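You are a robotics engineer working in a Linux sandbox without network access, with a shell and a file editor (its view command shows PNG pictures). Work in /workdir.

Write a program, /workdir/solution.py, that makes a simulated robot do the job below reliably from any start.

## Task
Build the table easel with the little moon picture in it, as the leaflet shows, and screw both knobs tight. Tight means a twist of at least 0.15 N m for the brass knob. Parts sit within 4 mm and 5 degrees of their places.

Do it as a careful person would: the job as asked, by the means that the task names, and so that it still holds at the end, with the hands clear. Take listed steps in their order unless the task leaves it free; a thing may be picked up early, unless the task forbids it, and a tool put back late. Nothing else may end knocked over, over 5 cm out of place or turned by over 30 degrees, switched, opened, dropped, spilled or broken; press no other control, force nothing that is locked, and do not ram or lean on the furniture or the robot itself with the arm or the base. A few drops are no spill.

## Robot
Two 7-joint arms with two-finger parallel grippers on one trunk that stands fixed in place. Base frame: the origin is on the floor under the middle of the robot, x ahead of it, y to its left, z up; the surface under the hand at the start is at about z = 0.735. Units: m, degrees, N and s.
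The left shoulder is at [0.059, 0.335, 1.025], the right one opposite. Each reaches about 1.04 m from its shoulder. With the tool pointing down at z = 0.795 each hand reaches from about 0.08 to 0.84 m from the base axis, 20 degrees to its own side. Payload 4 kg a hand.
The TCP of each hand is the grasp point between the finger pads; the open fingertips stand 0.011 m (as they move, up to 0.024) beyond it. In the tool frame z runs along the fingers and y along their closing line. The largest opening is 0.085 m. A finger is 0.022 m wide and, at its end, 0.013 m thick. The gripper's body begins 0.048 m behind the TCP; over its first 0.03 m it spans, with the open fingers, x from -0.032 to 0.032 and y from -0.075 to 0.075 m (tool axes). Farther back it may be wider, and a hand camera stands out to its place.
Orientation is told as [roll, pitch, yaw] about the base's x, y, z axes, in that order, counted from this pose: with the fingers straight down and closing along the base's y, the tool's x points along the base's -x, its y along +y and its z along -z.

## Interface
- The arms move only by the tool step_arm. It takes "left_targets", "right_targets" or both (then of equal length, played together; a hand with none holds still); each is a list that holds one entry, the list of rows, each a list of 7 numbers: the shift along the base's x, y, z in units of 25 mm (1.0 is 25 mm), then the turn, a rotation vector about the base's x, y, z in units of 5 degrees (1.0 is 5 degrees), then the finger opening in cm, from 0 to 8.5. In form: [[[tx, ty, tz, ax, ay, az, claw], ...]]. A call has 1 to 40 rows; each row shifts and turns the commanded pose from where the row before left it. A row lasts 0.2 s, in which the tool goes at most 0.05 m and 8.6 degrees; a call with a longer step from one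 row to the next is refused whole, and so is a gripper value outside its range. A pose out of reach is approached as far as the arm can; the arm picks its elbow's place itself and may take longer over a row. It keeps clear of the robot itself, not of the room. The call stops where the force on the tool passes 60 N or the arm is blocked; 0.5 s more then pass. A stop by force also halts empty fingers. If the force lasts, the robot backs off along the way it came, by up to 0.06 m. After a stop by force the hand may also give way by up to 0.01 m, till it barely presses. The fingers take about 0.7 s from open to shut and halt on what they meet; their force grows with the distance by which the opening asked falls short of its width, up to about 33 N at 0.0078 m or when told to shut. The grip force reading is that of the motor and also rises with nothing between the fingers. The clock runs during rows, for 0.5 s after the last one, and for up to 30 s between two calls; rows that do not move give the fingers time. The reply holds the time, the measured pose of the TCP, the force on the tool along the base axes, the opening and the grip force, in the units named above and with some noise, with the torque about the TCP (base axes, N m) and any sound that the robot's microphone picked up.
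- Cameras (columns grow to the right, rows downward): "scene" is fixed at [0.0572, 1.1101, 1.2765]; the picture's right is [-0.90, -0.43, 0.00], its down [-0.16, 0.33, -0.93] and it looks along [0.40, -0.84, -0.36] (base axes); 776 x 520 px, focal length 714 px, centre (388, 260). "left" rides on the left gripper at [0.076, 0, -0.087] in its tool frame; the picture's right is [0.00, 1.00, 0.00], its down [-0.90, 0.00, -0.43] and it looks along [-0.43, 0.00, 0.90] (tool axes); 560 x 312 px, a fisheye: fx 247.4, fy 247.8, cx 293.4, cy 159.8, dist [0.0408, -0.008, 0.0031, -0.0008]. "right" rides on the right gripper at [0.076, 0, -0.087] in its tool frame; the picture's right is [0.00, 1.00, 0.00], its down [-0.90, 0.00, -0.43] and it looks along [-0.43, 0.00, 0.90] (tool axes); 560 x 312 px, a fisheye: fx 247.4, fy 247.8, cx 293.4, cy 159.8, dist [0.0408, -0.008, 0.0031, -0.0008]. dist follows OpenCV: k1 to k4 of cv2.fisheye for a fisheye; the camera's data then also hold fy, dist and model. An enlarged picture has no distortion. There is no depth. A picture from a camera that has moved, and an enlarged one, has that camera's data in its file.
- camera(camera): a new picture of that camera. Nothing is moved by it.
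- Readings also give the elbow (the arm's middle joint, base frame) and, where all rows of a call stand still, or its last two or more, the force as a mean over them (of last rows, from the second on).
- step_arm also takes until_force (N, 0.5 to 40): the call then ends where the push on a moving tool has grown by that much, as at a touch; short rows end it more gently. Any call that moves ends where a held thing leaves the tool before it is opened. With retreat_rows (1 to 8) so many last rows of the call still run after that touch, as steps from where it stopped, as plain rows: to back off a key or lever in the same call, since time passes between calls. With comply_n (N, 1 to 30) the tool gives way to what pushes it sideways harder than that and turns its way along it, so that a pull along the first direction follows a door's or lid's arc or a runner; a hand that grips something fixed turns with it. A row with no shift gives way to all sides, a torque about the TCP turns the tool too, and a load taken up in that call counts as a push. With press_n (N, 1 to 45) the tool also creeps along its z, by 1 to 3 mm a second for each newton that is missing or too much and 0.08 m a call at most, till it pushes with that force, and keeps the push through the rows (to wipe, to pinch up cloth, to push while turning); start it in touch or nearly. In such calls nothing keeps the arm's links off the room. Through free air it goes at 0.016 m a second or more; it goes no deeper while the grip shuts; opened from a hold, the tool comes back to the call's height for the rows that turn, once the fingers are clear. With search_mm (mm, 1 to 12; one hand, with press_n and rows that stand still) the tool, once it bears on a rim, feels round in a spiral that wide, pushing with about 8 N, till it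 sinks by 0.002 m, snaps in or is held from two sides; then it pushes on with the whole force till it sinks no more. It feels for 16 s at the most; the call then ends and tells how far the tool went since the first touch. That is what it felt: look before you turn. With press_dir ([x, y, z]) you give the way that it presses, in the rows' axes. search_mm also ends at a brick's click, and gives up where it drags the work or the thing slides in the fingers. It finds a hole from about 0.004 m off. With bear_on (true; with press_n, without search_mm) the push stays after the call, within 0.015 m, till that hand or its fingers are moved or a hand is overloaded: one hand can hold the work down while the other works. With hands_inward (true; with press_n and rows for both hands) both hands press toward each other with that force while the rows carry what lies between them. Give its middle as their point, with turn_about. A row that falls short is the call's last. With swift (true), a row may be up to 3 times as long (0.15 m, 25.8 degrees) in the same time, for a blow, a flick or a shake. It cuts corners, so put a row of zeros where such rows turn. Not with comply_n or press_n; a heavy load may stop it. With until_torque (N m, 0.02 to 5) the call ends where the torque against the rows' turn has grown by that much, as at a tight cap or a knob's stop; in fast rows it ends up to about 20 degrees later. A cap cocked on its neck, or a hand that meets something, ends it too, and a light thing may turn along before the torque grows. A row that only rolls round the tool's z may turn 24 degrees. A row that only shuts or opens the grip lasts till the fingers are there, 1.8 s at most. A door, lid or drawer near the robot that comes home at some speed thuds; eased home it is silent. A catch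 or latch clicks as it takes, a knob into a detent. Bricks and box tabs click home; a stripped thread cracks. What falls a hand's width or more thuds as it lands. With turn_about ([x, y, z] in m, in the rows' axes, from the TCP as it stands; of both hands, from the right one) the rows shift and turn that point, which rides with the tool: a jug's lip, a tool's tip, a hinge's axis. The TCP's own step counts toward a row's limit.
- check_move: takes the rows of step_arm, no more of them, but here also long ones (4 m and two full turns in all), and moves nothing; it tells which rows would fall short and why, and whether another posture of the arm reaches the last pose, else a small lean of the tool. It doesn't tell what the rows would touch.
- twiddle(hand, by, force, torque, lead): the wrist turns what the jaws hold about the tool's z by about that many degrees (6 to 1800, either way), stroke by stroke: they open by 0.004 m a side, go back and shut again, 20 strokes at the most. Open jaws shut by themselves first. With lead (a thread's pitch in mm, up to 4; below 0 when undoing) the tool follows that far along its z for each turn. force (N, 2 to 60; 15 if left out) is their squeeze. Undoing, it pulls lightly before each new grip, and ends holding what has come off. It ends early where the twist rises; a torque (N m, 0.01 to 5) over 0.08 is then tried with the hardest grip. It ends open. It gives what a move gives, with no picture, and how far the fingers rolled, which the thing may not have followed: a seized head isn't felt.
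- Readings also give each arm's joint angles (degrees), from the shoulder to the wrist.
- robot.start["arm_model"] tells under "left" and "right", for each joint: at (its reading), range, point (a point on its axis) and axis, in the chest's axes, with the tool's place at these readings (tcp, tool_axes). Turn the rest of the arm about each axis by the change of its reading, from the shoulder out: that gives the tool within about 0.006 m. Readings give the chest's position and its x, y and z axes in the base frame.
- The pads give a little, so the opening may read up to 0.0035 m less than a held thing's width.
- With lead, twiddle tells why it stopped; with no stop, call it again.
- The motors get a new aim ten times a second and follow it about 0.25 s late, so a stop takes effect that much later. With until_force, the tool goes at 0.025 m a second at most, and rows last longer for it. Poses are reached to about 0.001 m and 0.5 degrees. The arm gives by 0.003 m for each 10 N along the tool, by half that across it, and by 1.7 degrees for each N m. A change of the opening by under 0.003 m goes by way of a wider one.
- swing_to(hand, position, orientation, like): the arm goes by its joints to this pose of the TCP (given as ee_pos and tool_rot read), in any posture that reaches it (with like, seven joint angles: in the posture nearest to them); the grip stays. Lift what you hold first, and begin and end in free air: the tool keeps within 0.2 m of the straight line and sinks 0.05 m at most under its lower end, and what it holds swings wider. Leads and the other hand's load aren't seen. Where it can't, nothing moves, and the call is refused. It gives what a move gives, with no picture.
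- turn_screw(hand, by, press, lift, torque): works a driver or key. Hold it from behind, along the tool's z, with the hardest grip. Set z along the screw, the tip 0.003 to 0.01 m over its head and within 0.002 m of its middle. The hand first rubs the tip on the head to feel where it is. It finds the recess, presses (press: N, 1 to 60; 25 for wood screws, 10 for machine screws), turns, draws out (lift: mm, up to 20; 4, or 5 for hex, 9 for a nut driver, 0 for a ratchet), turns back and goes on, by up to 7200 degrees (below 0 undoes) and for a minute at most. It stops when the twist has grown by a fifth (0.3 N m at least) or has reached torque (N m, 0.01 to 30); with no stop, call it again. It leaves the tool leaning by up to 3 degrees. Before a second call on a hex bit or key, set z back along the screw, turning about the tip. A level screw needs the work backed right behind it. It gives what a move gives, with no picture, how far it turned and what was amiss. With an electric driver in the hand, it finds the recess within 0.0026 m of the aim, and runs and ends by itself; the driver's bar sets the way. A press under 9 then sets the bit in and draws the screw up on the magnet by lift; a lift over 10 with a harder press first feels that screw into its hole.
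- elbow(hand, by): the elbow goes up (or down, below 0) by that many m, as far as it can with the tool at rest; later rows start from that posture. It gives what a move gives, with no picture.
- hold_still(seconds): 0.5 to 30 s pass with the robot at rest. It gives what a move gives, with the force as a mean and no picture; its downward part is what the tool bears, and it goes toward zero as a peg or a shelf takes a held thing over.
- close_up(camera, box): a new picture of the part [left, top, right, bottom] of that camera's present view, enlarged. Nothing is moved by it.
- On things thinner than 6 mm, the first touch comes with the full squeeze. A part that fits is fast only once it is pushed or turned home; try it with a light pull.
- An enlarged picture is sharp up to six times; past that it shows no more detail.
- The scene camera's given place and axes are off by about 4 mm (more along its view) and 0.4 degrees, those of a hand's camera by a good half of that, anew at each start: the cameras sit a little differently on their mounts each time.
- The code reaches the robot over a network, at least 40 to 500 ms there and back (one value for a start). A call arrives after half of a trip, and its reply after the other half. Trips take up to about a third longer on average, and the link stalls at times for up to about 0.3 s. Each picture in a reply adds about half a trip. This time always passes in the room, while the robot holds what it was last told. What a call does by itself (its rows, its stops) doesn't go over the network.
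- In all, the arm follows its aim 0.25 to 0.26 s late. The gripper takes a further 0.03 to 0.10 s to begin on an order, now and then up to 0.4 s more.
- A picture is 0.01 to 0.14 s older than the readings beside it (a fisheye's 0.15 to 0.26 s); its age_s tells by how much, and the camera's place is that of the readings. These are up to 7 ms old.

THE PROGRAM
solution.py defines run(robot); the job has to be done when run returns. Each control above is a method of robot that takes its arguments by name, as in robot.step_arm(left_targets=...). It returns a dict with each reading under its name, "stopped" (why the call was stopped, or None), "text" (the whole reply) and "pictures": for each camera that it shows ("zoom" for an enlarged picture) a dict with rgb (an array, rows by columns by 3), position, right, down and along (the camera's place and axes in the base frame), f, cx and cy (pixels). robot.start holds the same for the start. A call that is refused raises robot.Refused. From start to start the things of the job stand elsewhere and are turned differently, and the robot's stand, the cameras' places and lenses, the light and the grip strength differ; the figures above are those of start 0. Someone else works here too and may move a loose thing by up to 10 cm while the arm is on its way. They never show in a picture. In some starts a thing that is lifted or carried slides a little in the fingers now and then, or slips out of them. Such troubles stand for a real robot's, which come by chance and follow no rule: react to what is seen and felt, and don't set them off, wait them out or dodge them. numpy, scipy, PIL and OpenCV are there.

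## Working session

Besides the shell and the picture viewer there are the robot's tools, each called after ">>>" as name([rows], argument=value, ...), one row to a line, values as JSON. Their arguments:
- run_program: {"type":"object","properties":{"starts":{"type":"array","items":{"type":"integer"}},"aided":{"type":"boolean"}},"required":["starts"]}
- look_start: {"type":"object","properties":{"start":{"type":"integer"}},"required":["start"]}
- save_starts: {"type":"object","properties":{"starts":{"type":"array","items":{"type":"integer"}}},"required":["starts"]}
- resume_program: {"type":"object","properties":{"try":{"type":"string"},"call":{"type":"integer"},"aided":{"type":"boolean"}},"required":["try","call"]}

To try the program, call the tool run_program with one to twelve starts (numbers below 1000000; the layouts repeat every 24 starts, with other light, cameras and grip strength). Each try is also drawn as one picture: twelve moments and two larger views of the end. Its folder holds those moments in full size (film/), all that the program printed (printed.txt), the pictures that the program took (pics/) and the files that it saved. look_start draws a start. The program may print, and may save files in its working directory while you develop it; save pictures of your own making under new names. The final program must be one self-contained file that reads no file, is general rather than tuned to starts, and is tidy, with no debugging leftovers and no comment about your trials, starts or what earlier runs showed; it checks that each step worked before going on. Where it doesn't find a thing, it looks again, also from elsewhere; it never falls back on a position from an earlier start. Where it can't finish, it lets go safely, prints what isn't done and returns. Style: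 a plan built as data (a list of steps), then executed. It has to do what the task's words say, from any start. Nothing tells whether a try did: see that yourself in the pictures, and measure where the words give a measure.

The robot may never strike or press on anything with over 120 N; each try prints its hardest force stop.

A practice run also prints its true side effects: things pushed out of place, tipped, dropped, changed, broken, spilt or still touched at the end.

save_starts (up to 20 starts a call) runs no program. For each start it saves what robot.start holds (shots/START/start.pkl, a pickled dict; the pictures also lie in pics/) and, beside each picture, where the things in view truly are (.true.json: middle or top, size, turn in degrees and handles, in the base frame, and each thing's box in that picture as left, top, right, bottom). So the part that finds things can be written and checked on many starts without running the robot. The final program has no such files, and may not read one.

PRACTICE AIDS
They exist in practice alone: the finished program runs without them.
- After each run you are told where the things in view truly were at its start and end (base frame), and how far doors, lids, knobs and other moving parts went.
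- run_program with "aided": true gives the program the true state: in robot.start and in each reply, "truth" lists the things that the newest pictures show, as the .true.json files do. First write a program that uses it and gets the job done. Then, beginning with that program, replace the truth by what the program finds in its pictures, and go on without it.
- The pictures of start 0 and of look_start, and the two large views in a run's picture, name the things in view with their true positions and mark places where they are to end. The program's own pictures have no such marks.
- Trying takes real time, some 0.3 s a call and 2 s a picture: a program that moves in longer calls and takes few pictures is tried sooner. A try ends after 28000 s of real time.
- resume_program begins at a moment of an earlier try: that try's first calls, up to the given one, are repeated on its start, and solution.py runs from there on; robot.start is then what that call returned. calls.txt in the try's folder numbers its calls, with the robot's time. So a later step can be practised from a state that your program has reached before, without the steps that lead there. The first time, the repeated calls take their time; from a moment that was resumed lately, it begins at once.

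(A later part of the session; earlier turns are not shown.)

View /workdir/runs/025_start28/film.png

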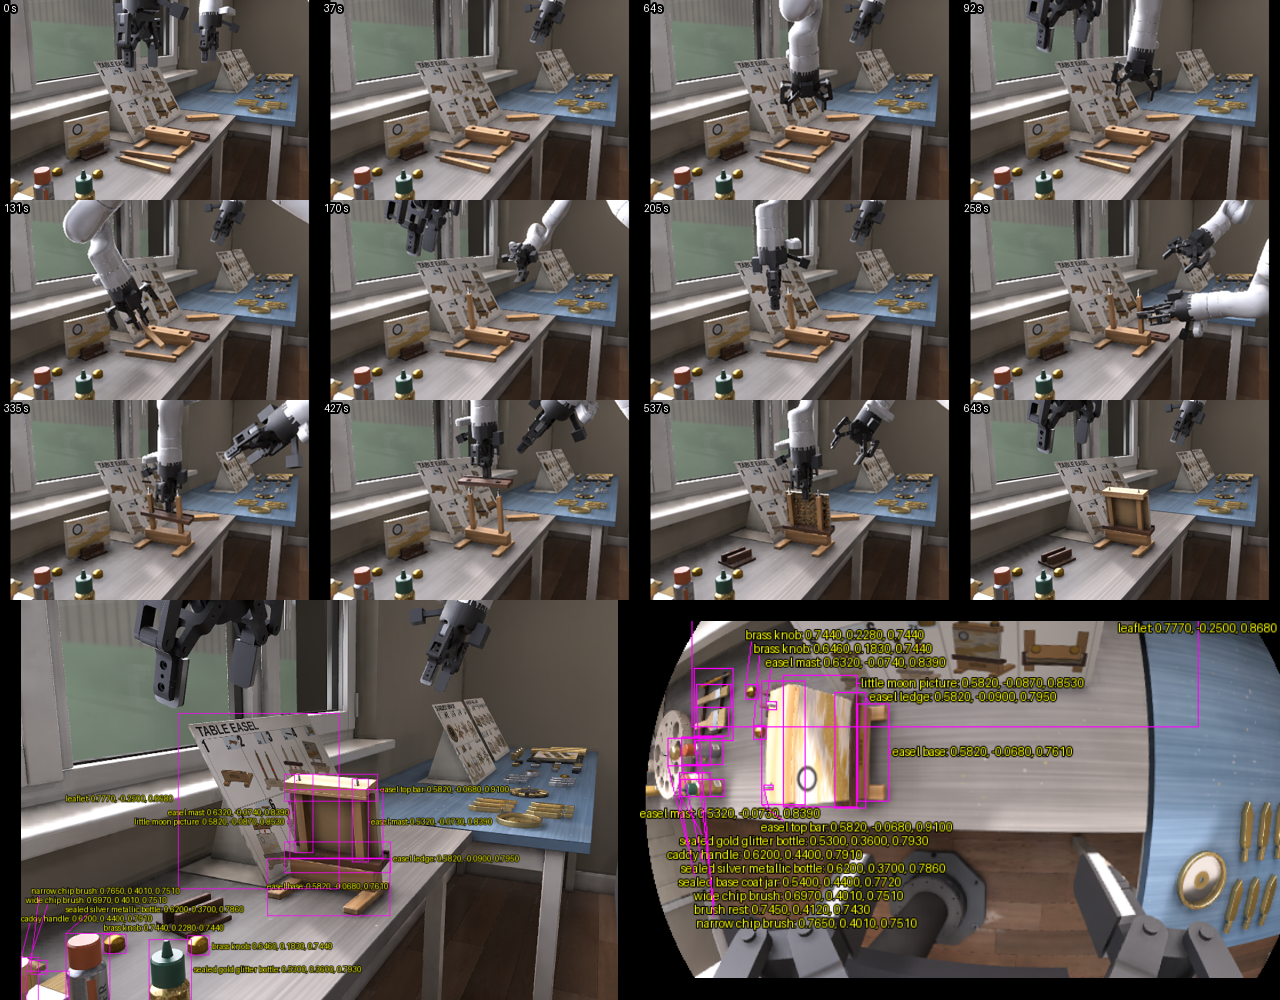

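```bash
cd /workdir; dev/tr.sh 025_start28 90 104 330; echo; dev/tr.sh 025_start28 305 316 420; cd dev; grep -n "close_up" ../runs/025_start31/trace.txt | awk -F: '$1>280&&$1<342' | cut -c1-120
```

```text
90 t179.3 L n20 p[612.8 61.9 907.5] r[-4.8 2.8 29.3] F[0.0 1.4 -0.3] T[0.0 0.02 -0.01] w84.6   <aim/tr>
   refit mast True (502.9 24.8 742.0 | 165.1 90.0 172.8) moved (0.0 0.6 0.6 | -0.1 0.0 0.0) [0.9]
92 t181.3 L n5 p[617.2 38.8 820.4] r[0.1 11.8 7.4] F[0.1 0.5 -0.4] T[-0.01 -0.03 0.01] w84.6   <go/tr>
   refit mast True (503.5 25.0 742.0 | 164.6 90.0 172.3) moved (0.0 0.2 0.6 | -0.0 0.0 0.0) [0.93]
94 t182.8 L n1 p[617.3 39.0 820.9] r[0.1 11.8 7.5] F[-0.1 -0.2 0.1] T[0.01 -0.02 0.03] w31.9   <pick_up/set_claw>
95 t184.1 L n3 p[611.1 40.1 797.1] r[0.1 11.8 7.5] F[0.9 -0.5 1.3] T[-0.03 -0.01 0.0] w31.9   <pick_up/settle>
96 t186.3 {until_force: 6}  L n8 p[604.1 38.0 763.0] r[0.1 11.8 7.5] F[-0.3 0.0 -0.1] T[-0.01 -0.02 -0.01] w31.9   <pick_up/feel>
97 t187.6 L n1 p[604.4 38.2 763.5] r[0.0 12.3 7.5] F[0.0 0.4 0.8] T[-0.01 0.01 -0.01] w14.0   <pick_up/set_claw>
98 t189.0 L n4 p[603.4 37.8 803.7] r[0.0 12.2 7.4] F[0.4 -0.1 -0.9] T[-0.03 0.0 -0.01] w14.0   <pick_up/pick_up>
99 t191.2 L n22 p[596.1 43.6 984.6] r[-0.4 11.8 7.4] F[0.3 -0.8 -1.1] T[0.02 0.0 -0.03] w0.0 STOP[row 7 (left hand): the held thing left the tool]  <go/tr>
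!! TROUBLE the mast slipped out of the fingers mount/carry_out/go/tr/order
      base (584.5 -84.8 734.9 | 0.0 -0.0 -1.5)  
      picture (758.2 87.5 743.0 | 0.0 0.0 -102.3)  
      picture holder (758.7 87.2 735.0 | 0.0 0.0 -102.7)  
      ledge (559.4 -181.3 735.0 | 0.0 -0.0 -6.0)  
      top bar (568.4 -417.7 735.0 | -0.0 0.0 37.5)  
      mast (495.3 30.2 962.7 | -63.0 89.6 -55.5)  lost
      mast (634.3 -92.4 750.0 | 0.0 -10.6 -91.5) placed 
      knob (643.3 190.8 735.0 | -0.0 -0.0 0.6)  
      knob (740.0 227.4 735.0 | -0.0 -0.0 -2.0)  
== 4 put in the second mast call 99 cpu40
100 t196.5 L n23 p[498.1 332.3 1066.9] r[9.2 19.9 -177.5] F[-0.3 0.4 0.5] T[-0.02 0.04 0.0] w0.0   <go/tr>
101 t197.9 L n1 p[498.0 332.1 1067.1] r[9.1 19.9 -177.5] F[0.6 -0.4 1.3] T[-0.01 0.02 0.0] w85.3   <park/set_claw>
   MOVE mast left grip (-20.7 0.0 101.4 | 180.0 78.0 180.0) from (497.9 21.5 742.0 | 141.9 90.0 150.6) to (534.4 -89.6 750.0 | -10.0 -0.0 -1.5) mount
104 t204.7 L n20 p[606.5 62.3 908.8] r[-5.2 2.5 29.1] F[-0.2 -1.0 0.1] T[-0.02 0.03 -0.02] w85.3   <aim/tr>

305 t629.6 L n4 p[641.0 190.0 820.4] r[0.2 0.1 -179.0] F[0.9 -0.1 -0.2] T[0.03 -0.01 -0.03] w85.2   <go/tr>
   refit knob True (642.9 190.3 735.0 | -0.0 0.0 1.1) moved (0.0 -0.5 -0.0 | -0.0 0.0 0.0) [0.85]
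307 t631.1 L n1 p[641.0 189.9 820.9] r[0.2 0.1 -179.0] F[-0.4 0.5 1.1] T[-0.01 0.04 -0.03] w43.8   <pick_up/set_claw>
308 t632.4 L n3 p[642.5 190.8 794.8] r[0.2 0.1 -179.0] F[0.5 -0.6 -0.6] T[0.0 0.01 -0.02] w43.8   <pick_up/settle>
309 t634.5 {until_force: 6}  L n7 p[643.7 191.0 760.1] r[0.2 0.1 -179.0] F[0.1 0.3 0.6] T[-0.01 -0.02 0.01] w43.8   <pick_up/feel>
310 t635.5 L n1 p[643.6 191.1 760.0] r[0.2 0.1 -179.0] F[-0.1 -0.1 0.5] T[0.03 0.0 -0.01] w25.9   <pick_up/set_claw>
311 t637.0 L n4 p[644.3 190.6 800.8] r[0.2 0.2 -179.0] F[0.7 0.7 -0.4] T[0.02 -0.04 0.01] w0.0   <pick_up/pick_up>
!! TROUBLE the knob slipped out of the fingers mount/pick_up/pick_up/drive/order
      base (584.5 -86.1 735.0 | -0.0 0.0 -0.9)  
      picture (584.4 -97.9 798.9 | -10.7 0.0 -0.9) placed 
      picture holder (703.9 120.0 735.0 | 0.0 0.0 -102.7)  
      ledge (584.6 -85.3 784.3 | -10.0 0.0 -0.9) placed 
      top bar (585.0 -63.4 899.3 | -10.7 0.0 -0.9) placed 
      mast (534.4 -91.6 750.1 | -10.7 0.0 -0.9) placed 
      mast (634.4 -93.2 750.0 | -0.0 -10.7 -90.9) placed 
      knob (643.6 190.5 775.8 | -0.2 -0.2 1.0)  lost
      knob (740.0 227.4 735.0 | -0.0 -0.0 -2.0)  
== 8 put the first knob on its stud call 311 cpu72
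312 t637.9 L n10 p[645.4 191.6 802.7] r[0.2 0.4 -179.0] F[0.3 0.2 2.2] T[-0.03 0.05 0.01] w0.0 STOP[row 1 (left hand): the held thing left the tool]  <go/tr>
!! TROUBLE the left arm did not get through mount/review/park/go/travel
      base (584.5 -86.1 735.0 | -0.0 0.0 -0.9)  
      picture (584.4 -97.9 798.9 | -10.7 0.0 -0.9) placed 
      picture holder (703.9 120.0 735.0 | 0.0 0.0 -102.7)  
      ledge (584.6 -85.3 784.3 | -10.0 0.0 -0.9) placed 
      top bar (585.0 -63.4 899.3 | -10.7 0.0 -0.9) placed 
      mast (534.4 -91.6 750.1 | -10.7 0.0 -0.9) placed 
      mast (634.4 -93.2 750.0 | -0.0 -10.7 -90.9) placed 
      knob (643.6 190.5 775.8 | -0.2 -0.2 1.0)  lost
      knob (740.0 227.4 735.0 | -0.0 -0.0 -2.0)  
== 8 put the first knob on its stud call 312 cpu72
313 t640.6 L n10 p[497.0 328.3 1066.8] r[9.0 19.5 -177.6] F[0.2 0.1 -0.5] T[-0.03 -0.01 0.0] w0.0   <go/tr>
314 t642.2 L n1 p[497.2 328.1 1066.8] r[9.0 19.5 -177.6] F[0.3 0.4 -1.0] T[0.01 -0.02 0.0] w85.2   <park/set_claw>
      base (584.5 -86.1 735.0 | -0.0 0.0 -0.9)  
      picture (584.4 -97.9 798.9 | -10.7 0.0 -0.9) placed 
      picture holder (703.9 120.0 735.0 | 0.0 0.0 -102.7)  
      ledge (584.6 -85.3 784.3 | -10.0 0.0 -0.9) placed 
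      top bar (585.0 -63.4 899.3 | -10.7 0.0 -0.9) placed 
      mast (534.4 -91.6 750.1 | -10.7 0.0 -0.9) placed 
      mast (634.4 -93.2 750.0 | -0.0 -10.7 -90.9) placed 
      knob (643.6 190.5 775.8 | -0.2 -0.2 1.0)  lost
      knob (740.0 227.4 735.0 | -0.0 -0.0 -2.0)  
END t 642.2 calls 316 cpu 71.941109618
289:203 t383.4 close_up {'camera': 'right', 'box': [191, 33, 407, 155]}    <mount/carry_out/line_up/watch/_pic/picture>
290:204 t383.4 close_up {'camera': 'left', 'box': [244, 36, 342, 312]}    <action/mount/carry_out/line_up/_pic/picture>
305:206 t386.7 close_up {'camera': 'right', 'box': [143, 0, 443, 200]}    <attempt/action/mount/review/_pic/picture>
316:216 t412.5 close_up {'camera': 'left', 'box': [240, 0, 330, 205]}    <action/mount/pick_up/pick_up/_pic/picture>
319:218 t414.1 close_up {'camera': 'left', 'box': [247, 34, 337, 281]}    <action/mount/pick_up/pick_up/_pic/picture>
329:227 t434.8 close_up {'camera': 'right', 'box': [191, 35, 409, 158]}    <mount/carry_out/line_up/watch/_pic/picture>
330:228 t434.8 close_up {'camera': 'left', 'box': [245, 35, 341, 312]}    <action/mount/carry_out/line_up/_pic/picture>
335:231 t438.1 close_up {'camera': 'left', 'box': [241, 36, 333, 312]}    <action/mount/carry_out/line_up/_pic/picture>
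336:232 t438.1 close_up {'camera': 'right', 'box': [209, 35, 409, 158]}    <mount/carry_out/line_up/watch/_pic/picture>
338:234 t445.6 close_up {'camera': 'right', 'box': [227, 21, 370, 176]}    <mount/carry_out/line_up/watch/_pic/picture>
```

```bash
cd /workdir/dev; python3 show.py 025_start31 203 204 231 234; dev=1; ../dev/tr.sh 025_start31 192 204 200
```

```text
203 right (560, 560, 3) px/mm 1.6  base 0.68 pict 0.19 pict 0.64 ledg 0.70 mast 0.74 mast 0.65 knob 0.63 knob 0.58
204 left (560, 560, 3) px/mm 1.4  base 0.55 pict 0.08 ledg 0.60 mast 0.71 mast 0.22
231 left (560, 560, 3) px/mm 1.5  base 0.72 pict 0.18 ledg 0.40 mast 0.76
234 right (560, 560, 3) px/mm 1.8  base 0.73 pict 0.39 pict 0.80 ledg 0.67 mast 0.80 mast 0.55
192 t361.9 L n3 p[745.8 223.3 889.6] r[0.3 15.0 88.5] F[0.5 0.6 0.5] T[0.01 0.02 0.0] w33.4   <pick_up/settle>
193 t363.0 L n2 p[745.8 223.4 889.5] r[0.3 15.0 88.0] F[0.0 0.3 0.7] T[0.01 -0.02 -0.03] w33.4   <pick_up/settle>
194 t364.1 L n2 p[746.9 222.5 889.3] r[0.4 15.0 88.0] F[1.0 -0.4 0.7] T[0.02 -0.02 -0.01] w33.4   <pick_up/settle>
195 t365.1 L n2 p[747.0 222.6 889.5] r[0.3 15.0 88.0] F[0.6 -0.4 0.4] T[0.0 0.0 0.04] w33.4   <pick_up/settle>
196 t367.1 {until_force: 6}  L n7 p[746.2 214.3 856.5] r[0.0 15.3 88.4] F[0.7 -0.3 0.4] T[0.02 0.0 0.04] w33.4   <pick_up/feel>
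197 t368.4 L n1 p[746.2 214.5 856.2] r[-0.1 15.3 88.4] F[0.4 0.1 0.5] T[0.01 -0.04 0.03] w9.9   <pick_up/set_claw>
198 t369.8 L n4 p[745.9 214.6 900.7] r[0.0 15.2 88.4] F[-0.8 -0.5 -1.3] T[0.02 0.0 0.0] w9.9   <pick_up/pick_up>
199 t376.8 L n28 p[588.4 23.5 1075.0] r[4.1 13.9 -110.8] F[-1.2 -0.3 -0.7] T[0.0 -0.03 -0.02] w9.9   <go/tr>
200 t378.1 elbow {hand: left by: 0.4}  L n0 p[588.8 23.4 1075.7] r[4.1 13.9 -110.8] F[0.3 -0.7 -0.7] T[-0.02 0.0 0.0] w9.9   <go/travel>
201 t380.3 L n8 p[578.2 -2.7 954.9] r[10.8 14.8 -87.0] F[-0.1 -0.6 0.3] T[-0.02 0.01 0.02] w9.9   <go/tr>
202 t383.4 R n9 p[527.8 -211.7 952.0] r[-63.6 -4.1 175.3] F[-0.5 0.3 0.4] T[0.02 0.01 0.01] w85.2   <aim/tr>
   refit base True (563.5 -1.4 734.9 | -0.0 0.0 90.4) moved (-0.1 1.5 -0.0 | -0.0 0.0 0.0) [0.69 0.64]
   refit picture False (598.7 -0.0 843.4 | -10.4 -0.1 90.2) moved (0.0 0.0 0.0 | 0.0 0.0 0.0) [0.19 0.08]
!! TROUBLE the picture is not plain to see in the fingers mount/carry_out/line_up/measure_grip
      base (563.5 -1.4 734.9 | -0.0 0.0 90.4)  
      picture (598.7 -0.0 843.4 | -10.4 -0.1 90.2)  
      picture holder (746.5 210.9 735.0 | 0.0 -0.0 -91.6)  
      ledge (562.7 -1.4 784.2 | -10.0 0.0 90.4) placed 
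      top bar (582.7 -330.0 735.0 | 0.0 0.0 135.4)  
      mast (569.4 48.7 749.9 | -0.0 -10.7 0.4) placed 
      mast (570.2 -51.3 750.0 | 10.7 -0.0 -89.6) placed 
      knob (502.7 321.4 735.0 | 0.0 0.0 2.6)  
      knob (757.8 359.7 735.0 | -0.0 0.0 122.1)  
== 6 stand the picture on the ledge call 204 cpu51
```

View /tmp/m.png

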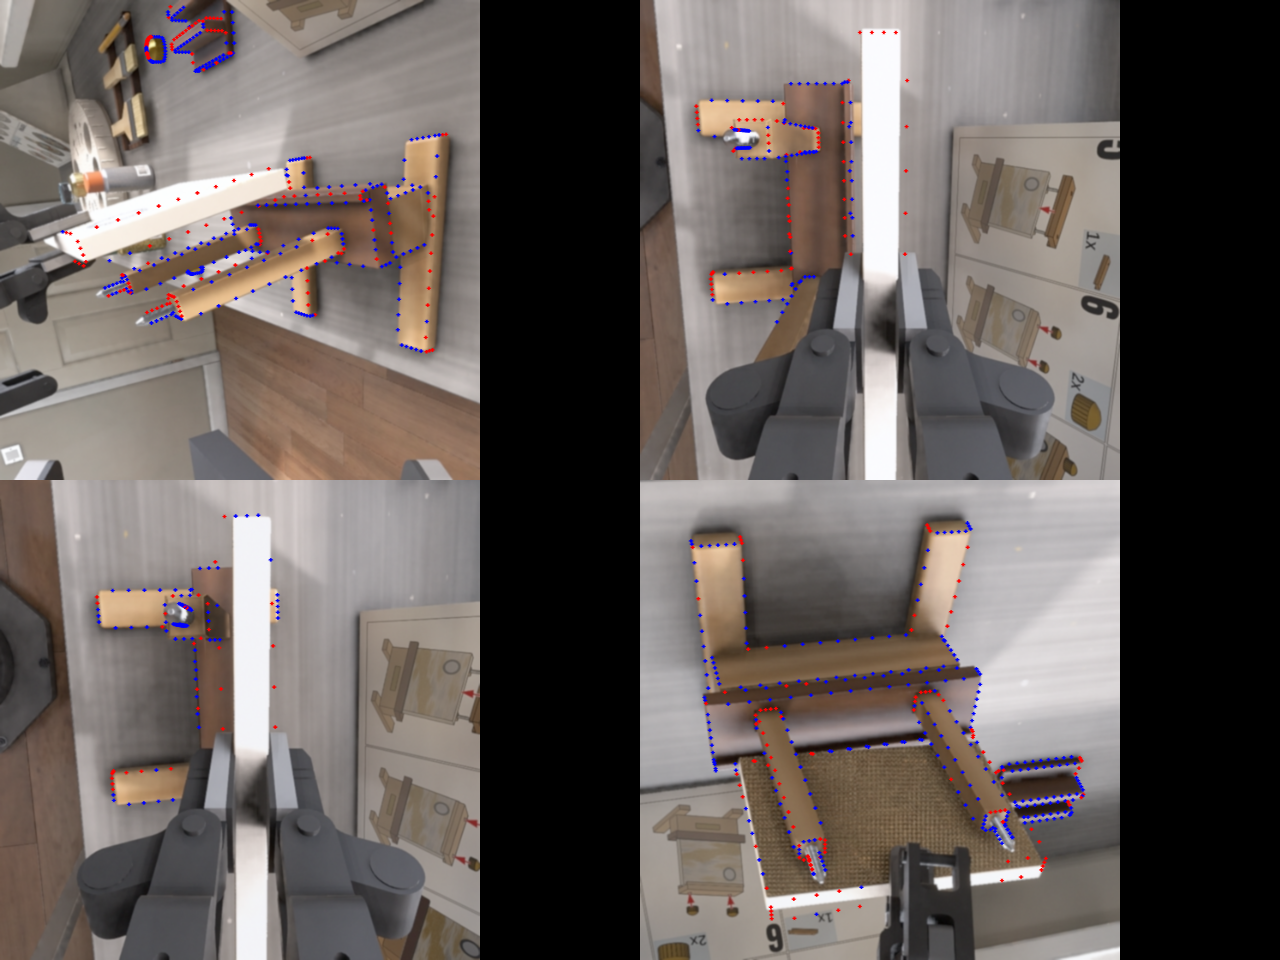

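```bash
cd /workdir/dev; python3 - <<'EOF'
import json,glob
for s in (0,7,11,4):
    for f in glob.glob(f'/workdir/shots/{s}/pics/*scene.true.json'):
        for t in json.load(open(f))['things']:
            if 'picture' in t['name']: print(s,t)
EOF
grep -n close_up ../runs/025_start31/trace.txt | awk -F: '$1>268&&$1<280' | cut -c1-100; python3 show.py 025_start31 188 190 216 218
```

```text
0 {'name': 'little moon picture', 'centre': [0.824, 0.211, 0.798], 'size': [0.15, 0.015, 0.11], 'yaw': -93.0, 'tilt': 0, 'foot_top_z': [0.743, 0.853], 'box': [169, 239, 241, 328]}
7 {'name': 'little moon picture', 'centre': [0.745, 0.211, 0.798], 'size': [0.15, 0.015, 0.11], 'yaw': -92.0, 'tilt': 0, 'foot_top_z': [0.743, 0.853], 'box': [288, 217, 352, 292]}
7 {'name': 'picture holder', 'centre': [0.745, 0.211, 0.75], 'size': [0.08, 0.07, 0.03], 'yaw': -92.0, 'tilt': 0, 'foot_top_z': [0.735, 0.765], 'box': [291, 269, 339, 296]}
11 {'name': 'little moon picture', 'centre': [0.748, 0.28, 0.798], 'size': [0.15, 0.015, 0.11], 'yaw': -69.0, 'tilt': 0, 'foot_top_z': [0.743, 0.853], 'box': [142, 272, 245, 399]}
4 {'name': 'little moon picture', 'centre': [0.758, 0.088, 0.798], 'size': [0.15, 0.015, 0.11], 'yaw': -102.0, 'tilt': 0, 'foot_top_z': [0.743, 0.853], 'box': [395, 216, 429, 283]}
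269:186 t352.6 close_up {'camera': 'right', 'box': [143, 0, 443, 200]}    <attempt/action/mount/revi
272:188 t357.6 close_up {'camera': 'left', 'box': [242, 0, 332, 201]}    <action/mount/pick_up/pick_
275:190 t359.3 close_up {'camera': 'left', 'box': [247, 33, 337, 276]}    <action/mount/pick_up/pick
188 left (560, 560, 3) px/mm 2.5  pict 0.95 pict 0.46
190 left (560, 560, 3) px/mm 2.1  pict 0.99 pict 0.25
216 left (560, 560, 3) px/mm 2.5  pict 0.94 pict 0.40
218 left (560, 560, 3) px/mm 2.1  pict 0.99 pict 0.43
```

View /tmp/m.png

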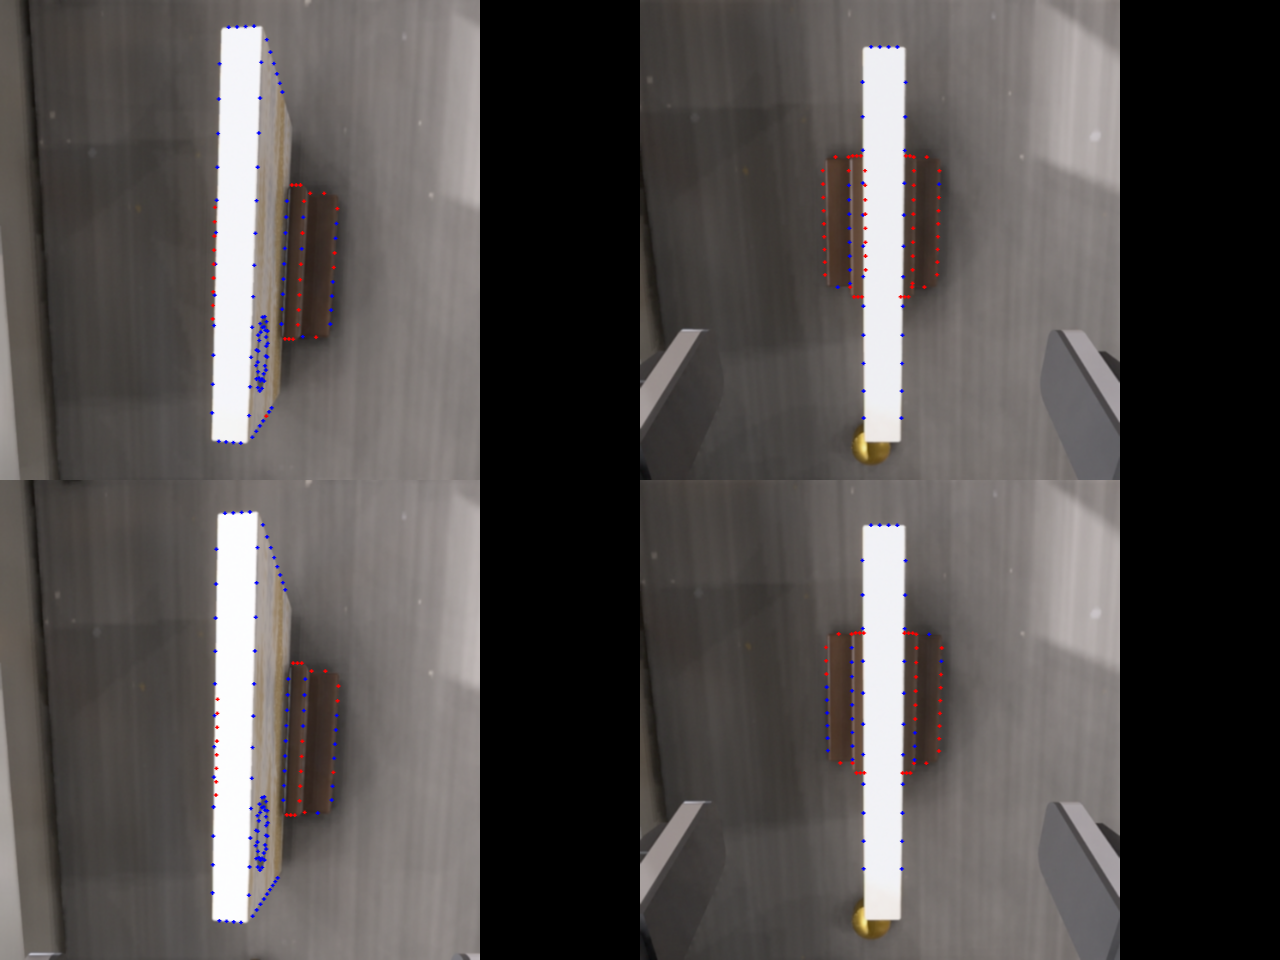

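```bash
cd /workdir/dev; cat > t6.py <<'EOF'
from rl import *
r='025_start31'; D=views(r); F=records(r,'fits')
def pic(t,sx=1,sz=1):
    boxes = Boxes.spans((-75*sx, 75*sx, -t/2, t/2, 55-55*sz, 55+55*sz))
    moon = [circle(shift(-0.042*sx, -t/2000, 0.055+0.0262*sz) @ spin(X, 90), radius) for radius in (11.9, 16.4)]
    return Shape('picture', boxes, [box_edges(boxes), *moon], rest=shift(z=0.008))
for f in F:
    if f['name']=='picture' and f['n'] in(204,234,228):
        V=[mkview(D[x[0]],x[1]) for x in f['views']]; inner=Boxes.join(SH[a].inner.at(p) for j,(a,p) in enumerate(f['parts']) if j!=f['k'])
        armpose=[v for v in V if v.arm=='left'][0].given@inverse(HAND_CAMERA)
        for t,sx,sz in((15,1,1),(10,1,1),(10,1.02,1.02),(10,1.05,1.05),(9,1,1),(11,1,1)):
            sh=pic(t,sx,sz); p=fit(sh,f['before'],V,inner,IN_HAND,armpose,COARSE[2:])
            print(f['n'],t,sx,[round(support(sh,p,[v],inner,.8)[1],2) for v in V],fmt(inverse(f['before'])@p))
EOF
python3 t6.py; cd ..; grep -n "^==\|TROUBLE\|MOVE\|sits" runs/025_start27/trace.txt | cut -c1-200 | tail -32
```

```text
204 15 1 [np.float64(0.5), np.float64(0.34)] (-3.7 -1.2 -0.9 | -0.5 3.1 1.9)
204 10 1 [np.float64(0.57), np.float64(0.58)] (-2.4 -1.1 0.5 | -0.2 2.0 -0.1)
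204 10 1.02 [np.float64(0.5), np.float64(0.57)] (-5.6 -1.8 0.9 | -0.5 2.9 -0.0)
204 10 1.05 [np.float64(0.51), np.float64(0.61)] (-7.7 -1.9 -3.3 | -0.5 3.2 0.3)
204 9 1 [np.float64(0.6), np.float64(0.55)] (2.7 -0.5 1.9 | 0.0 -1.5 -0.3)
204 11 1 [np.float64(0.54), np.float64(0.56)] (-5.1 -1.9 -2.3 | -0.6 4.4 -0.0)
228 15 1 [np.float64(0.53), np.float64(0.34)] (-3.7 -1.4 -0.1 | -0.4 2.5 2.0)
228 10 1 [np.float64(0.52), np.float64(0.59)] (-2.4 -1.2 0.9 | -0.2 1.5 0.0)
228 10 1.02 [np.float64(0.46), np.float64(0.56)] (-6.1 -1.9 0.3 | -0.5 2.8 0.2)
228 10 1.05 [np.float64(0.52), np.float64(0.6)] (-7.1 -2.1 -2.0 | -0.5 2.1 0.4)
228 9 1 [np.float64(0.47), np.float64(0.49)] (2.1 -0.3 2.1 | 0.1 -1.5 -0.1)
228 11 1 [np.float64(0.57), np.float64(0.5)] (-6.7 -2.1 -0.4 | -0.7 4.6 0.2)
234 15 1 [np.float64(0.2), np.float64(0.33), np.float64(0.55)] (3.3 -0.2 -0.5 | -0.2 -2.1 -0.1)
234 10 1 [np.float64(0.58), np.float64(0.42), np.float64(0.86)] (3.5 0.9 -0.2 | 0.6 -2.4 -2.0)
234 10 1.02 [np.float64(0.46), np.float64(0.43), np.float64(0.51)] (3.1 1.1 -0.4 | 0.8 -2.0 -1.7)
234 10 1.05 [np.float64(0.49), np.float64(0.37), np.float64(0.4)] (3.5 1.3 0.5 | 0.9 -0.1 -1.6)
234 9 1 [np.float64(0.48), np.float64(0.43), np.float64(0.86)] (3.4 0.6 -0.1 | 0.2 -2.3 -2.1)
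234 11 1 [np.float64(0.35), np.float64(0.38), np.float64(0.76)] (3.4 1.3 0.0 | 0.6 -2.3 -1.9)
414:!! TROUBLE the picture is not plain to see in the fingers mount/carry_out/line_up/measure_grip
424:== 6 stand the picture on the ledge call 284 cpu70
435:   MOVE picture left grip (0.0 0.0 111.8 | 180.0 0.0 180.0) from (731.0 195.9 743.4 | 0.1 0.0 -84.7) to (549.1 -26.0 799.0 | -10.8 0.0 90.4) mount
454:!! TROUBLE the picture is not plain to see in the fingers mount/carry_out/line_up/measure_grip
464:== 6 stand the picture on the ledge call 308 cpu74
475:   MOVE picture left grip (0.0 0.0 111.8 | 180.0 0.0 180.0) from (732.5 197.5 743.5 | 0.1 0.1 -84.9) to (549.3 -26.7 799.0 | -10.8 0.0 90.6) mount
493:!! TROUBLE the picture is not plain to see in the fingers mount/carry_out/line_up/measure_grip
503:== 6 stand the picture on the ledge call 331 cpu79
514:   MOVE picture left grip (0.0 0.0 111.8 | 180.0 0.0 180.0) from (732.1 196.3 743.6 | -0.1 0.2 -85.1) to (549.1 -26.4 799.0 | -10.8 0.0 90.4) mount
555:   sits picture True (-0.2 -0.8 -0.8 | -0.1 -0.4 0.3) [0.93, 0.9]
565:== 7 put the top bar on the studs call 374 cpu85
571:   MOVE top bar right grip (0.0 -7.5 23.5 | 180.0 0.0 180.0) from (503.5 -326.3 735.0 | 0.0 -0.0 169.9) to (514.4 -26.1 899.3 | -10.8 0.0 90.6) mount
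609:   sits top bar True (0.1 -1.4 0.7 | 1.3 -0.0 0.1) [0.95, 0.94]
619:== 8 put the first knob on its stud call 409 cpu90
625:   MOVE knob left grip (0.0 0.0 25.2 | 180.0 0.0 -0.0) from (486.5 280.3 735.0 | 0.0 0.0 -1.6) to (511.5 -76.7 917.1 | -0.0 -10.8 0.5) mount
670:   sits knob True (0.4 -0.2 -1.3 | 0.0 -0.0 0.0) [0.89]
680:== 9 screw the first knob tight call 451 cpu96
853:!! TROUBLE the knob does not come tight screw_tight/run_down
863:== 9 screw the first knob tight call 621 cpu99
864:!! TROUBLE the right arm has no clear way screw_tight/review/park/go
874:== 9 screw the first knob tight call 621 cpu115
875:!! TROUBLE the right arm has no clear way screw_tight/review/park/go
885:== 9 screw the first knob tight call 621 cpu130
886:!! TROUBLE the right arm has no clear way screw_tight/review/park/go
896:== 9 screw the first knob tight call 621 cpu145
897:!! TROUBLE the right arm has no clear way screw_tight/review/park/go
907:== 9 screw the first knob tight call 621 cpu162
908:!! TROUBLE the right arm has no clear way screw_tight/review/park/go
918:== 9 screw the first knob tight call 621 cpu178
919:!! TROUBLE the right arm has no clear way screw_tight/review/park/go
929:== 9 screw the first knob tight call 621 cpu192
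930:!! TROUBLE the right arm has no clear way screw_tight/review/park/go
```

```bash
cd /workdir/dev; cat >> t6.py <<'EOF'
ims=[]
for n in (204,234):
    f=[f for f in F if f['name']=='picture' and f['n']==n][0]
    V=[mkview(D[x[0]],x[1]) for x in f['views']]; inner=Boxes.join(SH[a].inner.at(p) for j,(a,p) in enumerate(f['parts']) if j!=f['k'])
    for v in V:
        if v.n in(203,204,232,234): ims.append(overlay(v,[(pic(10),f['before'])],1.3,inner))
sheet(ims,2)
EOF
python3 t6.py >/dev/null; cd ..; dev/tr.sh 025_start27 436 520 230
```

```text
438 t981.4 R n19 p[381.9 -156.8 1083.8] r[9.5 -37.9 27.5] F[0.0 0.4 0.4] T[-0.03 0.02 -0.01] w84.9   <aim/tr>
   refit base True (537.0 -26.7 734.9 | -0.2 0.0 90.6) moved (0.5 0.8 -0.0 | 0.0 -0.0 0.3) [0.47 0.63 0.65]
   refit knob True (508.3 -76.6 938.2 | 0.0 -10.9 0.2) moved (-0.2 0.2 -0.1 | 0.0 -0.0 -0.0) [0.94 0.26 0.63]
440 t983.7 L n2 p[502.1 -76.2 963.7] r[0.0 10.9 -179.3] F[-0.1 0.8 -0.8] T[0.01 0.01 -0.02] w25.1   <line_up/settle>
441 t989.0 R n21 p[446.4 -330.1 1068.7] r[-8.9 19.9 177.7] F[0.0 0.7 0.1] T[0.0 -0.01 0.0] w84.9   <go/tr>
442 t992.0 swing_to {hand: right position: [0.447 -0.331 1.069] orientation: [-8.991 19.821 177.562] like: [-16.4 -1.8 -6.2 108.5 -14.4 55.5 15.3]}  R n0 p[446.8 -331.2 1068.9] r[-9.0 19.9 177.6] F[-0.4 -0.5 0.1] T[0.03 -0.02 0.0]
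443 t995.0 {until_torque: 0.3}  L n10 p[503.1 -77.0 962.1] r[10.6 -0.8 -85.7] F[0.9 0.7 -0.6] T[0.01 0.02 -0.01] w25.1   <start_thread/roll>
444 t996.3 L n2 p[504.9 -76.7 954.6] r[10.6 -0.8 -85.8] F[-0.1 1.2 0.2] T[0.0 -0.02 -0.03] w25.1   <start_thread/settle>
445 t1000.2 {until_force: 3}  L n19 p[505.9 -77.3 946.9] r[10.6 -0.8 -85.8] F[0.2 0.1 1.4] T[0.01 0.02 -0.03] w25.1 STOP[row 15 (left hand): touch]  <start_thread/feel>
446 t1001.6 L n2 p[505.9 -77.3 947.0] r[10.6 -0.8 -85.8] F[-0.1 0.1 -0.2] T[0.03 -0.03 0.01] w25.1   <carry_out/start_thread>
447 t1008.1 {until_torque: 0.1}  L n28 p[504.7 -77.9 946.6] r[0.5 -10.6 -4.4] F[0.0 0.9 0.4] T[0.08 0.11 0.03] w25.1   <start_thread/roll>
448 t1009.3 L n1 p[504.5 -78.2 946.6] r[0.5 -10.7 -4.2] F[0.5 1.2 0.4] T[0.13 0.07 0.02] w25.1   <release/open_and_leave>
449 t1010.7 L n1 p[504.2 -78.8 946.6] r[0.5 -10.7 -4.2] F[0.1 1.0 -0.5] T[-0.02 0.03 -0.01] w43.0   <open_and_leave/set_claw>
450 t1012.6 L n5 p[493.0 -77.2 1006.5] r[0.5 -10.7 -4.2] F[-0.2 0.6 0.1] T[0.0 0.0 0.01] w43.0   <release/open_and_leave>
   refit base True (536.7 -28.7 734.9 | -0.1 -0.0 89.5) moved (-2.0 0.4 0.0 | 0.0 -0.0 -1.1) [0.82]
   sits knob True (0.4 -0.2 -1.3 | 0.0 -0.0 0.0) [0.89]
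      base (536.7 -28.7 734.9 | -0.1 -0.0 89.5)  
      picture (548.4 -28.8 798.9 | -10.8 -0.0 89.5) placed 
      picture holder (731.9 178.2 735.0 | -0.0 0.0 -83.9)  
      ledge (535.8 -28.7 784.3 | -10.1 -0.0 89.5) placed 
      top bar (513.7 -28.5 899.2 | -10.8 -0.0 89.5) placed 
      mast (542.5 -78.8 750.0 | -10.8 -0.0 89.5) placed 
      mast (543.4 21.2 750.0 | 0.0 -10.8 -0.5) placed 
      knob (509.8 -78.5 921.9 | 0.0 -10.8 -0.5) placed 
      knob (576.7 206.6 735.0 | -0.0 -0.0 -6.0)  
== 9 screw the first knob tight call 451 cpu96
452 t1015.5 L n2 p[490.2 -59.6 1009.2] r[-1.4 -11.1 3.5] F[-0.2 -0.1 -0.2] T[0.02 0.0 0.0] w43.0   <go/tr>
453 t1017.9 elbow {hand: left by: 0.4}  L n0 p[490.1 -60.0 1009.0] r[-1.4 -11.0 3.5] F[0.6 0.7 0.3] T[0.0 0.02 0.0] w43.0   <go/travel>
454 t1023.7 L n24 p[449.0 329.3 1066.8] r[9.1 19.6 -177.4] F[-0.3 -0.7 -0.1] T[0.01 0.03 0.0] w43.0   <go/tr>
455 t1025.2 L n1 p[449.0 329.0 1066.7] r[9.1 19.6 -177.5] F[-0.4 0.1 -0.5] T[-0.01 0.0 0.02] w85.2   <park/set_claw>
458 t1029.8 R n7 p[515.7 -117.9 1026.1] r[-25.4 -4.2 178.5] F[0.7 0.6 -0.3] T[0.0 0.03 0.0] w84.9   <aim/tr>
   refit base True (535.9 -29.1 734.9 | -0.2 -0.0 89.7) moved (-0.4 0.8 0.0 | -0.0 -0.0 0.2) [0.78]
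460 t1032.6 R n5 p[494.0 -80.4 1005.7] r[-0.1 10.8 179.4] F[-0.2 -0.1 -0.5] T[0.0 0.02 0.03] w84.9   <go/tr>
   refit base True (535.7 -28.7 734.9 | -0.2 -0.0 89.5) moved (0.4 0.2 -0.0 | -0.0 -0.0 -0.1) [0.73 0.68]
462 t1035.0 R n1 p[494.1 -80.5 1005.7] r[-0.1 10.8 179.4] F[-0.5 -0.1 0.0] T[0.0 0.01 0.02] w45.3   <screw_tight/set_claw>
463 t1036.6 R n3 p[495.4 -78.2 974.7] r[-0.1 10.7 179.4] F[-0.1 -0.4 -0.1] T[-0.02 0.0 0.0] w45.3   <screw_tight/settle>
464 t1037.9 R n2 p[499.1 -78.8 976.5] r[-0.1 10.8 179.4] F[0.7 -0.1 -0.4] T[0.0 -0.02 0.0] w45.3   <screw_tight/settle>
465 t1040.3 {until_force: 6}  R n7 p[504.6 -78.0 947.6] r[-0.1 10.7 179.4] F[-0.5 0.3 0.5] T[0.03 0.01 0.0] w45.3   <screw_tight/feel>
466 t1041.4 R n1 p[505.8 -78.1 948.3] r[-0.1 10.8 179.4] F[0.9 -0.5 0.5] T[0.01 0.0 0.03] w45.3   <run_down/regrip>
467 t1042.7 R n1 p[505.7 -78.0 948.1] r[-0.1 10.8 179.4] F[0.2 0.8 -0.3] T[-0.03 0.0 0.03] w36.2   <regrip/set_claw>
468 t1046.0 {until_torque: 0.3}  R n11 p[506.6 -78.2 948.3] r[10.1 -3.2 -72.2] F[0.5 -0.4 -0.4] T[0.03 -0.01 0.03] w36.2   <regrip/roll>
469 t1047.5 R n3 p[506.4 -77.9 948.6] r[10.2 -3.1 -72.3] F[-0.8 -0.5 2.5] T[-0.03 0.02 0.01] w25.9   <run_down/regrip>
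470 t1050.3 {until_torque: 0.1}  R n9 p[507.3 -77.7 948.6] r[4.3 10.1 -157.9] F[-0.8 -0.7 3.2] T[-0.11 0.06 -0.04] w25.9   <run_down/roll>
471 t1051.4 R n1 p[507.0 -77.9 948.6] r[4.3 10.2 -157.9] F[-0.6 -0.2 0.2] T[0.01 -0.03 0.0] w25.9   <run_down/regrip>
472 t1052.8 R n1 p[507.1 -77.3 948.5] r[4.4 10.1 -157.9] F[1.0 0.0 -0.2] T[-0.01 0.03 0.01] w35.2   <regrip/set_claw>
473 t1056.5 {until_torque: 0.3}  R n13 p[507.2 -77.4 948.6] r[5.5 -9.6 -31.2] F[-0.5 -0.4 0.0] T[-0.02 -0.01 0.0] w35.2   <regrip/roll>
474 t1058.5 R n3 p[507.2 -78.5 946.3] r[5.5 -9.6 -31.2] F[0.5 -0.2 0.5] T[0.0 0.01 -0.04] w25.1   <run_down/regrip>
475 t1060.7 {until_torque: 0.1}  R n6 p[507.1 -76.8 945.9] r[10.4 -1.7 -81.9] F[-1.9 -1.6 3.3] T[-0.17 0.13 0.01] w25.1   <run_down/roll>
476 t1061.8 R n1 p[507.1 -76.6 945.9] r[10.5 -1.8 -81.8] F[-0.8 -2.6 0.0] T[-0.14 0.12 -0.01] w25.1   <run_down/regrip>
477 t1063.2 R n1 p[507.1 -76.4 945.9] r[10.5 -1.8 -81.7] F[0.5 0.1 0.8] T[-0.03 0.01 0.03] w36.4   <regrip/set_claw>
478 t1068.7 {until_torque: 0.3}  R n20 p[507.5 -76.4 945.6] r[-10.2 -0.8 84.0] F[0.4 0.2 1.2] T[0.0 0.03 0.01] w36.4   <regrip/roll>
479 t1070.4 R n3 p[507.4 -76.5 945.8] r[-10.2 -0.7 84.0] F[0.4 0.5 -0.5] T[0.0 0.01 0.0] w25.9   <run_down/regrip>
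480 t1071.6 {until_torque: 0.1}  R n4 p[507.4 -76.5 945.8] r[-10.2 -0.7 84.0] F[0.7 -0.7 0.2] T[0.01 0.02 0.02] w25.9   <run_down/roll>
481 t1072.7 R n1 p[507.4 -76.5 945.8] r[-10.2 -0.7 84.0] F[0.2 -0.3 0.1] T[0.0 0.05 0.0] w25.9   <run_down/regrip>
482 t1074.1 R n1 p[507.5 -76.5 945.9] r[-10.2 -0.7 84.0] F[0.1 0.4 1.0] T[0.04 0.02 -0.04] w36.0   <regrip/set_claw>
483 t1075.4 elbow {hand: right by: 0.4}  R n0 p[507.4 -76.5 945.8] r[-10.2 -0.7 84.0] F[0.4 0.3 1.0] T[-0.02 0.0 0.0] w36.0   <run_down/regrip>
484 t1076.5 {until_torque: 0.3}  R n33 p[507.0 -78.2 946.8] r[-10.2 -0.8 84.1] F[-1.0 -0.5 -0.2] T[0.0 0.01 -0.01] w36.0   <regrip/roll>
485 t1078.5 R n3 p[507.0 -78.2 946.8] r[-10.2 -0.7 84.0] F[-0.3 0.5 0.7] T[-0.01 0.09 0.01] w26.1   <run_down/regrip>
486 t1079.7 {until_torque: 0.1}  R n4 p[506.4 -78.6 946.1] r[-10.3 -0.8 84.5] F[-0.5 0.0 2.6] T[0.01 -0.04 0.02] w26.1   <run_down/roll>
487 t1080.8 R n1 p[506.1 -79.3 946.4] r[-10.3 -1.0 84.6] F[0.3 0.9 0.2] T[0.11 -0.06 0.06] w26.1   <run_down/regrip>
488 t1082.3 R n1 p[506.2 -79.3 946.4] r[-10.2 -0.4 84.6] F[-0.3 0.3 1.0] T[0.02 -0.01 0.04] w35.9   <regrip/set_claw>
489 t1083.5 elbow {hand: right by: 0.4}  R n0 p[506.1 -79.3 946.4] r[-10.2 -0.5 84.6] F[0.4 -0.5 0.5] T[-0.01 -0.01 0.0] w35.9   <run_down/regrip>
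490 t1084.7 {until_torque: 0.3}  R n33 p[505.2 -79.1 946.6] r[-10.2 -0.4 84.6] F[0.5 0.2 0.1] T[0.03 0.0 0.01] w35.9   <regrip/roll>
491 t1086.7 R n3 p[505.1 -79.0 946.3] r[-10.7 -0.4 84.6] F[-0.1 0.5 -0.3] T[0.02 -0.05 0.01] w26.1   <run_down/regrip>
492 t1087.8 {until_torque: 0.1}  R n4 p[505.2 -79.0 946.3] r[-10.7 -0.4 84.6] F[-0.5 -0.4 1.3] T[-0.01 0.02 -0.01] w26.1   <run_down/roll>
493 t1089.0 R n1 p[505.2 -79.0 946.3] r[-10.7 -0.4 84.6] F[-0.3 -0.4 1.0] T[0.01 0.02 -0.01] w26.1   <run_down/regrip>
494 t1090.4 R n1 p[504.9 -79.0 945.3] r[-10.7 -0.4 84.6] F[0.1 0.0 -0.1] T[0.02 -0.01 -0.03] w36.1   <regrip/set_claw>
495 t1091.6 elbow {hand: right by: 0.4}  R n0 p[504.9 -79.0 945.4] r[-10.7 -0.4 84.6] F[-0.5 0.3 0.2] T[-0.01 0.0 0.0] w36.1   <run_down/regrip>
496 t1092.8 {until_torque: 0.3}  R n33 p[504.6 -80.5 945.4] r[-10.7 -0.4 84.6] F[-0.1 -1.0 0.6] T[0.02 -0.01 -0.02] w36.1   <regrip/roll>
497 t1094.7 R n3 p[505.1 -79.5 946.2] r[-10.4 -0.4 84.6] F[-0.4 0.1 -0.2] T[-0.03 0.05 0.0] w25.8   <run_down/regrip>
498 t1095.9 {until_torque: 0.1}  R n4 p[503.9 -79.5 946.0] r[-10.6 -0.4 84.6] F[0.1 -0.8 1.2] T[-0.03 -0.03 0.0] w25.8   <run_down/roll>
499 t1097.0 R n1 p[503.9 -79.5 945.9] r[-10.6 -0.4 84.6] F[-0.5 -0.6 1.1] T[-0.05 -0.07 -0.02] w25.8   <run_down/regrip>
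500 t1098.4 R n1 p[503.7 -79.4 945.7] r[-10.6 -0.3 84.9] F[-0.1 -0.6 0.4] T[0.02 -0.02 0.01] w36.0   <regrip/set_claw>
501 t1099.6 elbow {hand: right by: 0.4}  R n0 p[503.7 -79.4 945.9] r[-10.6 -0.3 84.9] F[-1.0 -0.2 0.1] T[-0.02 0.01 0.01] w36.0   <run_down/regrip>
502 t1100.8 {until_torque: 0.3}  R n33 p[503.2 -79.8 945.7] r[-10.6 -0.4 84.9] F[1.1 0.0 -0.2] T[-0.04 0.03 0.0] w36.0   <regrip/roll>
503 t1102.8 R n3 p[503.3 -79.6 945.8] r[-10.6 -0.3 84.9] F[-0.1 -0.1 0.3] T[0.03 -0.02 0.02] w25.7   <run_down/regrip>
504 t1103.9 {until_torque: 0.1}  R n4 p[502.7 -79.5 945.7] r[-10.8 -0.3 85.3] F[1.3 -0.7 0.1] T[-0.02 -0.07 -0.03] w25.7   <run_down/roll>
505 t1105.1 R n1 p[502.5 -79.2 945.9] r[-10.8 -0.3 85.3] F[1.3 -0.5 0.3] T[-0.02 -0.08 -0.02] w25.7   <run_down/regrip>
506 t1106.4 R n1 p[502.5 -79.2 945.9] r[-10.8 -0.3 85.4] F[0.3 -0.9 0.1] T[0.04 0.03 0.01] w36.2   <regrip/set_claw>
507 t1107.7 elbow {hand: right by: 0.4}  R n0 p[502.5 -79.2 945.9] r[-10.8 -0.3 85.3] F[-0.8 -0.3 0.4] T[-0.03 0.03 0.03] w36.2   <run_down/regrip>
508 t1108.8 {until_torque: 0.3}  R n33 p[501.6 -79.1 945.0] r[-10.8 -0.3 85.4] F[0.0 0.1 0.3] T[0.02 -0.01 0.02] w36.2   <regrip/roll>
509 t1110.7 R n3 p[501.8 -79.3 946.1] r[-10.8 -0.3 85.8] F[1.6 -0.5 1.3] T[-0.02 -0.01 -0.05] w26.1   <run_down/regrip>
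510 t1111.9 {until_torque: 0.1}  R n4 p[500.9 -79.7 945.9] r[-10.8 -0.3 85.8] F[1.2 0.0 0.7] T[-0.01 -0.03 -0.05] w26.1   <run_down/roll>
511 t1113.1 R n1 p[500.9 -79.6 945.9] r[-10.8 -0.3 85.8] F[1.2 -0.2 -0.2] T[0.02 -0.05 0.0] w26.1   <run_down/regrip>
512 t1114.4 R n1 p[500.6 -79.4 945.8] r[-10.8 -0.3 85.8] F[-0.7 -0.8 -0.4] T[0.0 -0.01 0.03] w36.0   <regrip/set_claw>
513 t1115.7 elbow {hand: right by: 0.4}  R n0 p[500.7 -79.4 945.7] r[-10.8 -0.3 85.8] F[-0.7 -0.7 0.6] T[0.0 -0.01 0.0] w36.0   <run_down/regrip>
514 t1116.9 {until_torque: 0.3}  R n33 p[499.5 -79.2 945.7] r[-10.8 -0.3 85.8] F[0.3 -0.1 0.7] T[-0.03 -0.02 -0.01] w36.0   <regrip/roll>
515 t1119.0 R n3 p[499.2 -79.0 945.2] r[-11.3 -0.2 86.1] F[1.9 -0.2 3.0] T[0.0 -0.13 -0.05] w26.1   <run_down/regrip>
516 t1120.1 {until_torque: 0.1}  R n4 p[498.5 -79.9 945.1] r[-11.4 -0.3 86.1] F[2.3 -0.2 2.5] T[0.04 -0.15 -0.01] w26.1   <run_down/roll>
517 t1121.2 R n1 p[498.7 -80.6 945.4] r[-11.2 -0.3 86.1] F[1.6 0.3 1.0] T[0.04 -0.07 0.0] w26.1   <tighten/regrip>
518 t1122.5 R n1 p[498.8 -80.5 945.3] r[-11.1 -0.3 86.1] F[-0.1 -0.5 -0.2] T[-0.03 0.01 0.01] w36.3   <regrip/set_claw>
519 t1123.8 elbow {hand: right by: 0.4}  R n0 p[498.9 -80.5 945.4] r[-11.2 -0.3 86.1] F[0.0 -0.2 -0.7] T[-0.02 -0.02 0.02] w36.3   <tighten/regrip>
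520 t1124.9 {until_torque: 0.3}  R n18 p[497.8 -80.2 945.3] r[-11.2 -0.3 86.6] F[0.4 0.4 0.7] T[0.01 -0.02 0.01] w36.3   <regrip/roll>
```

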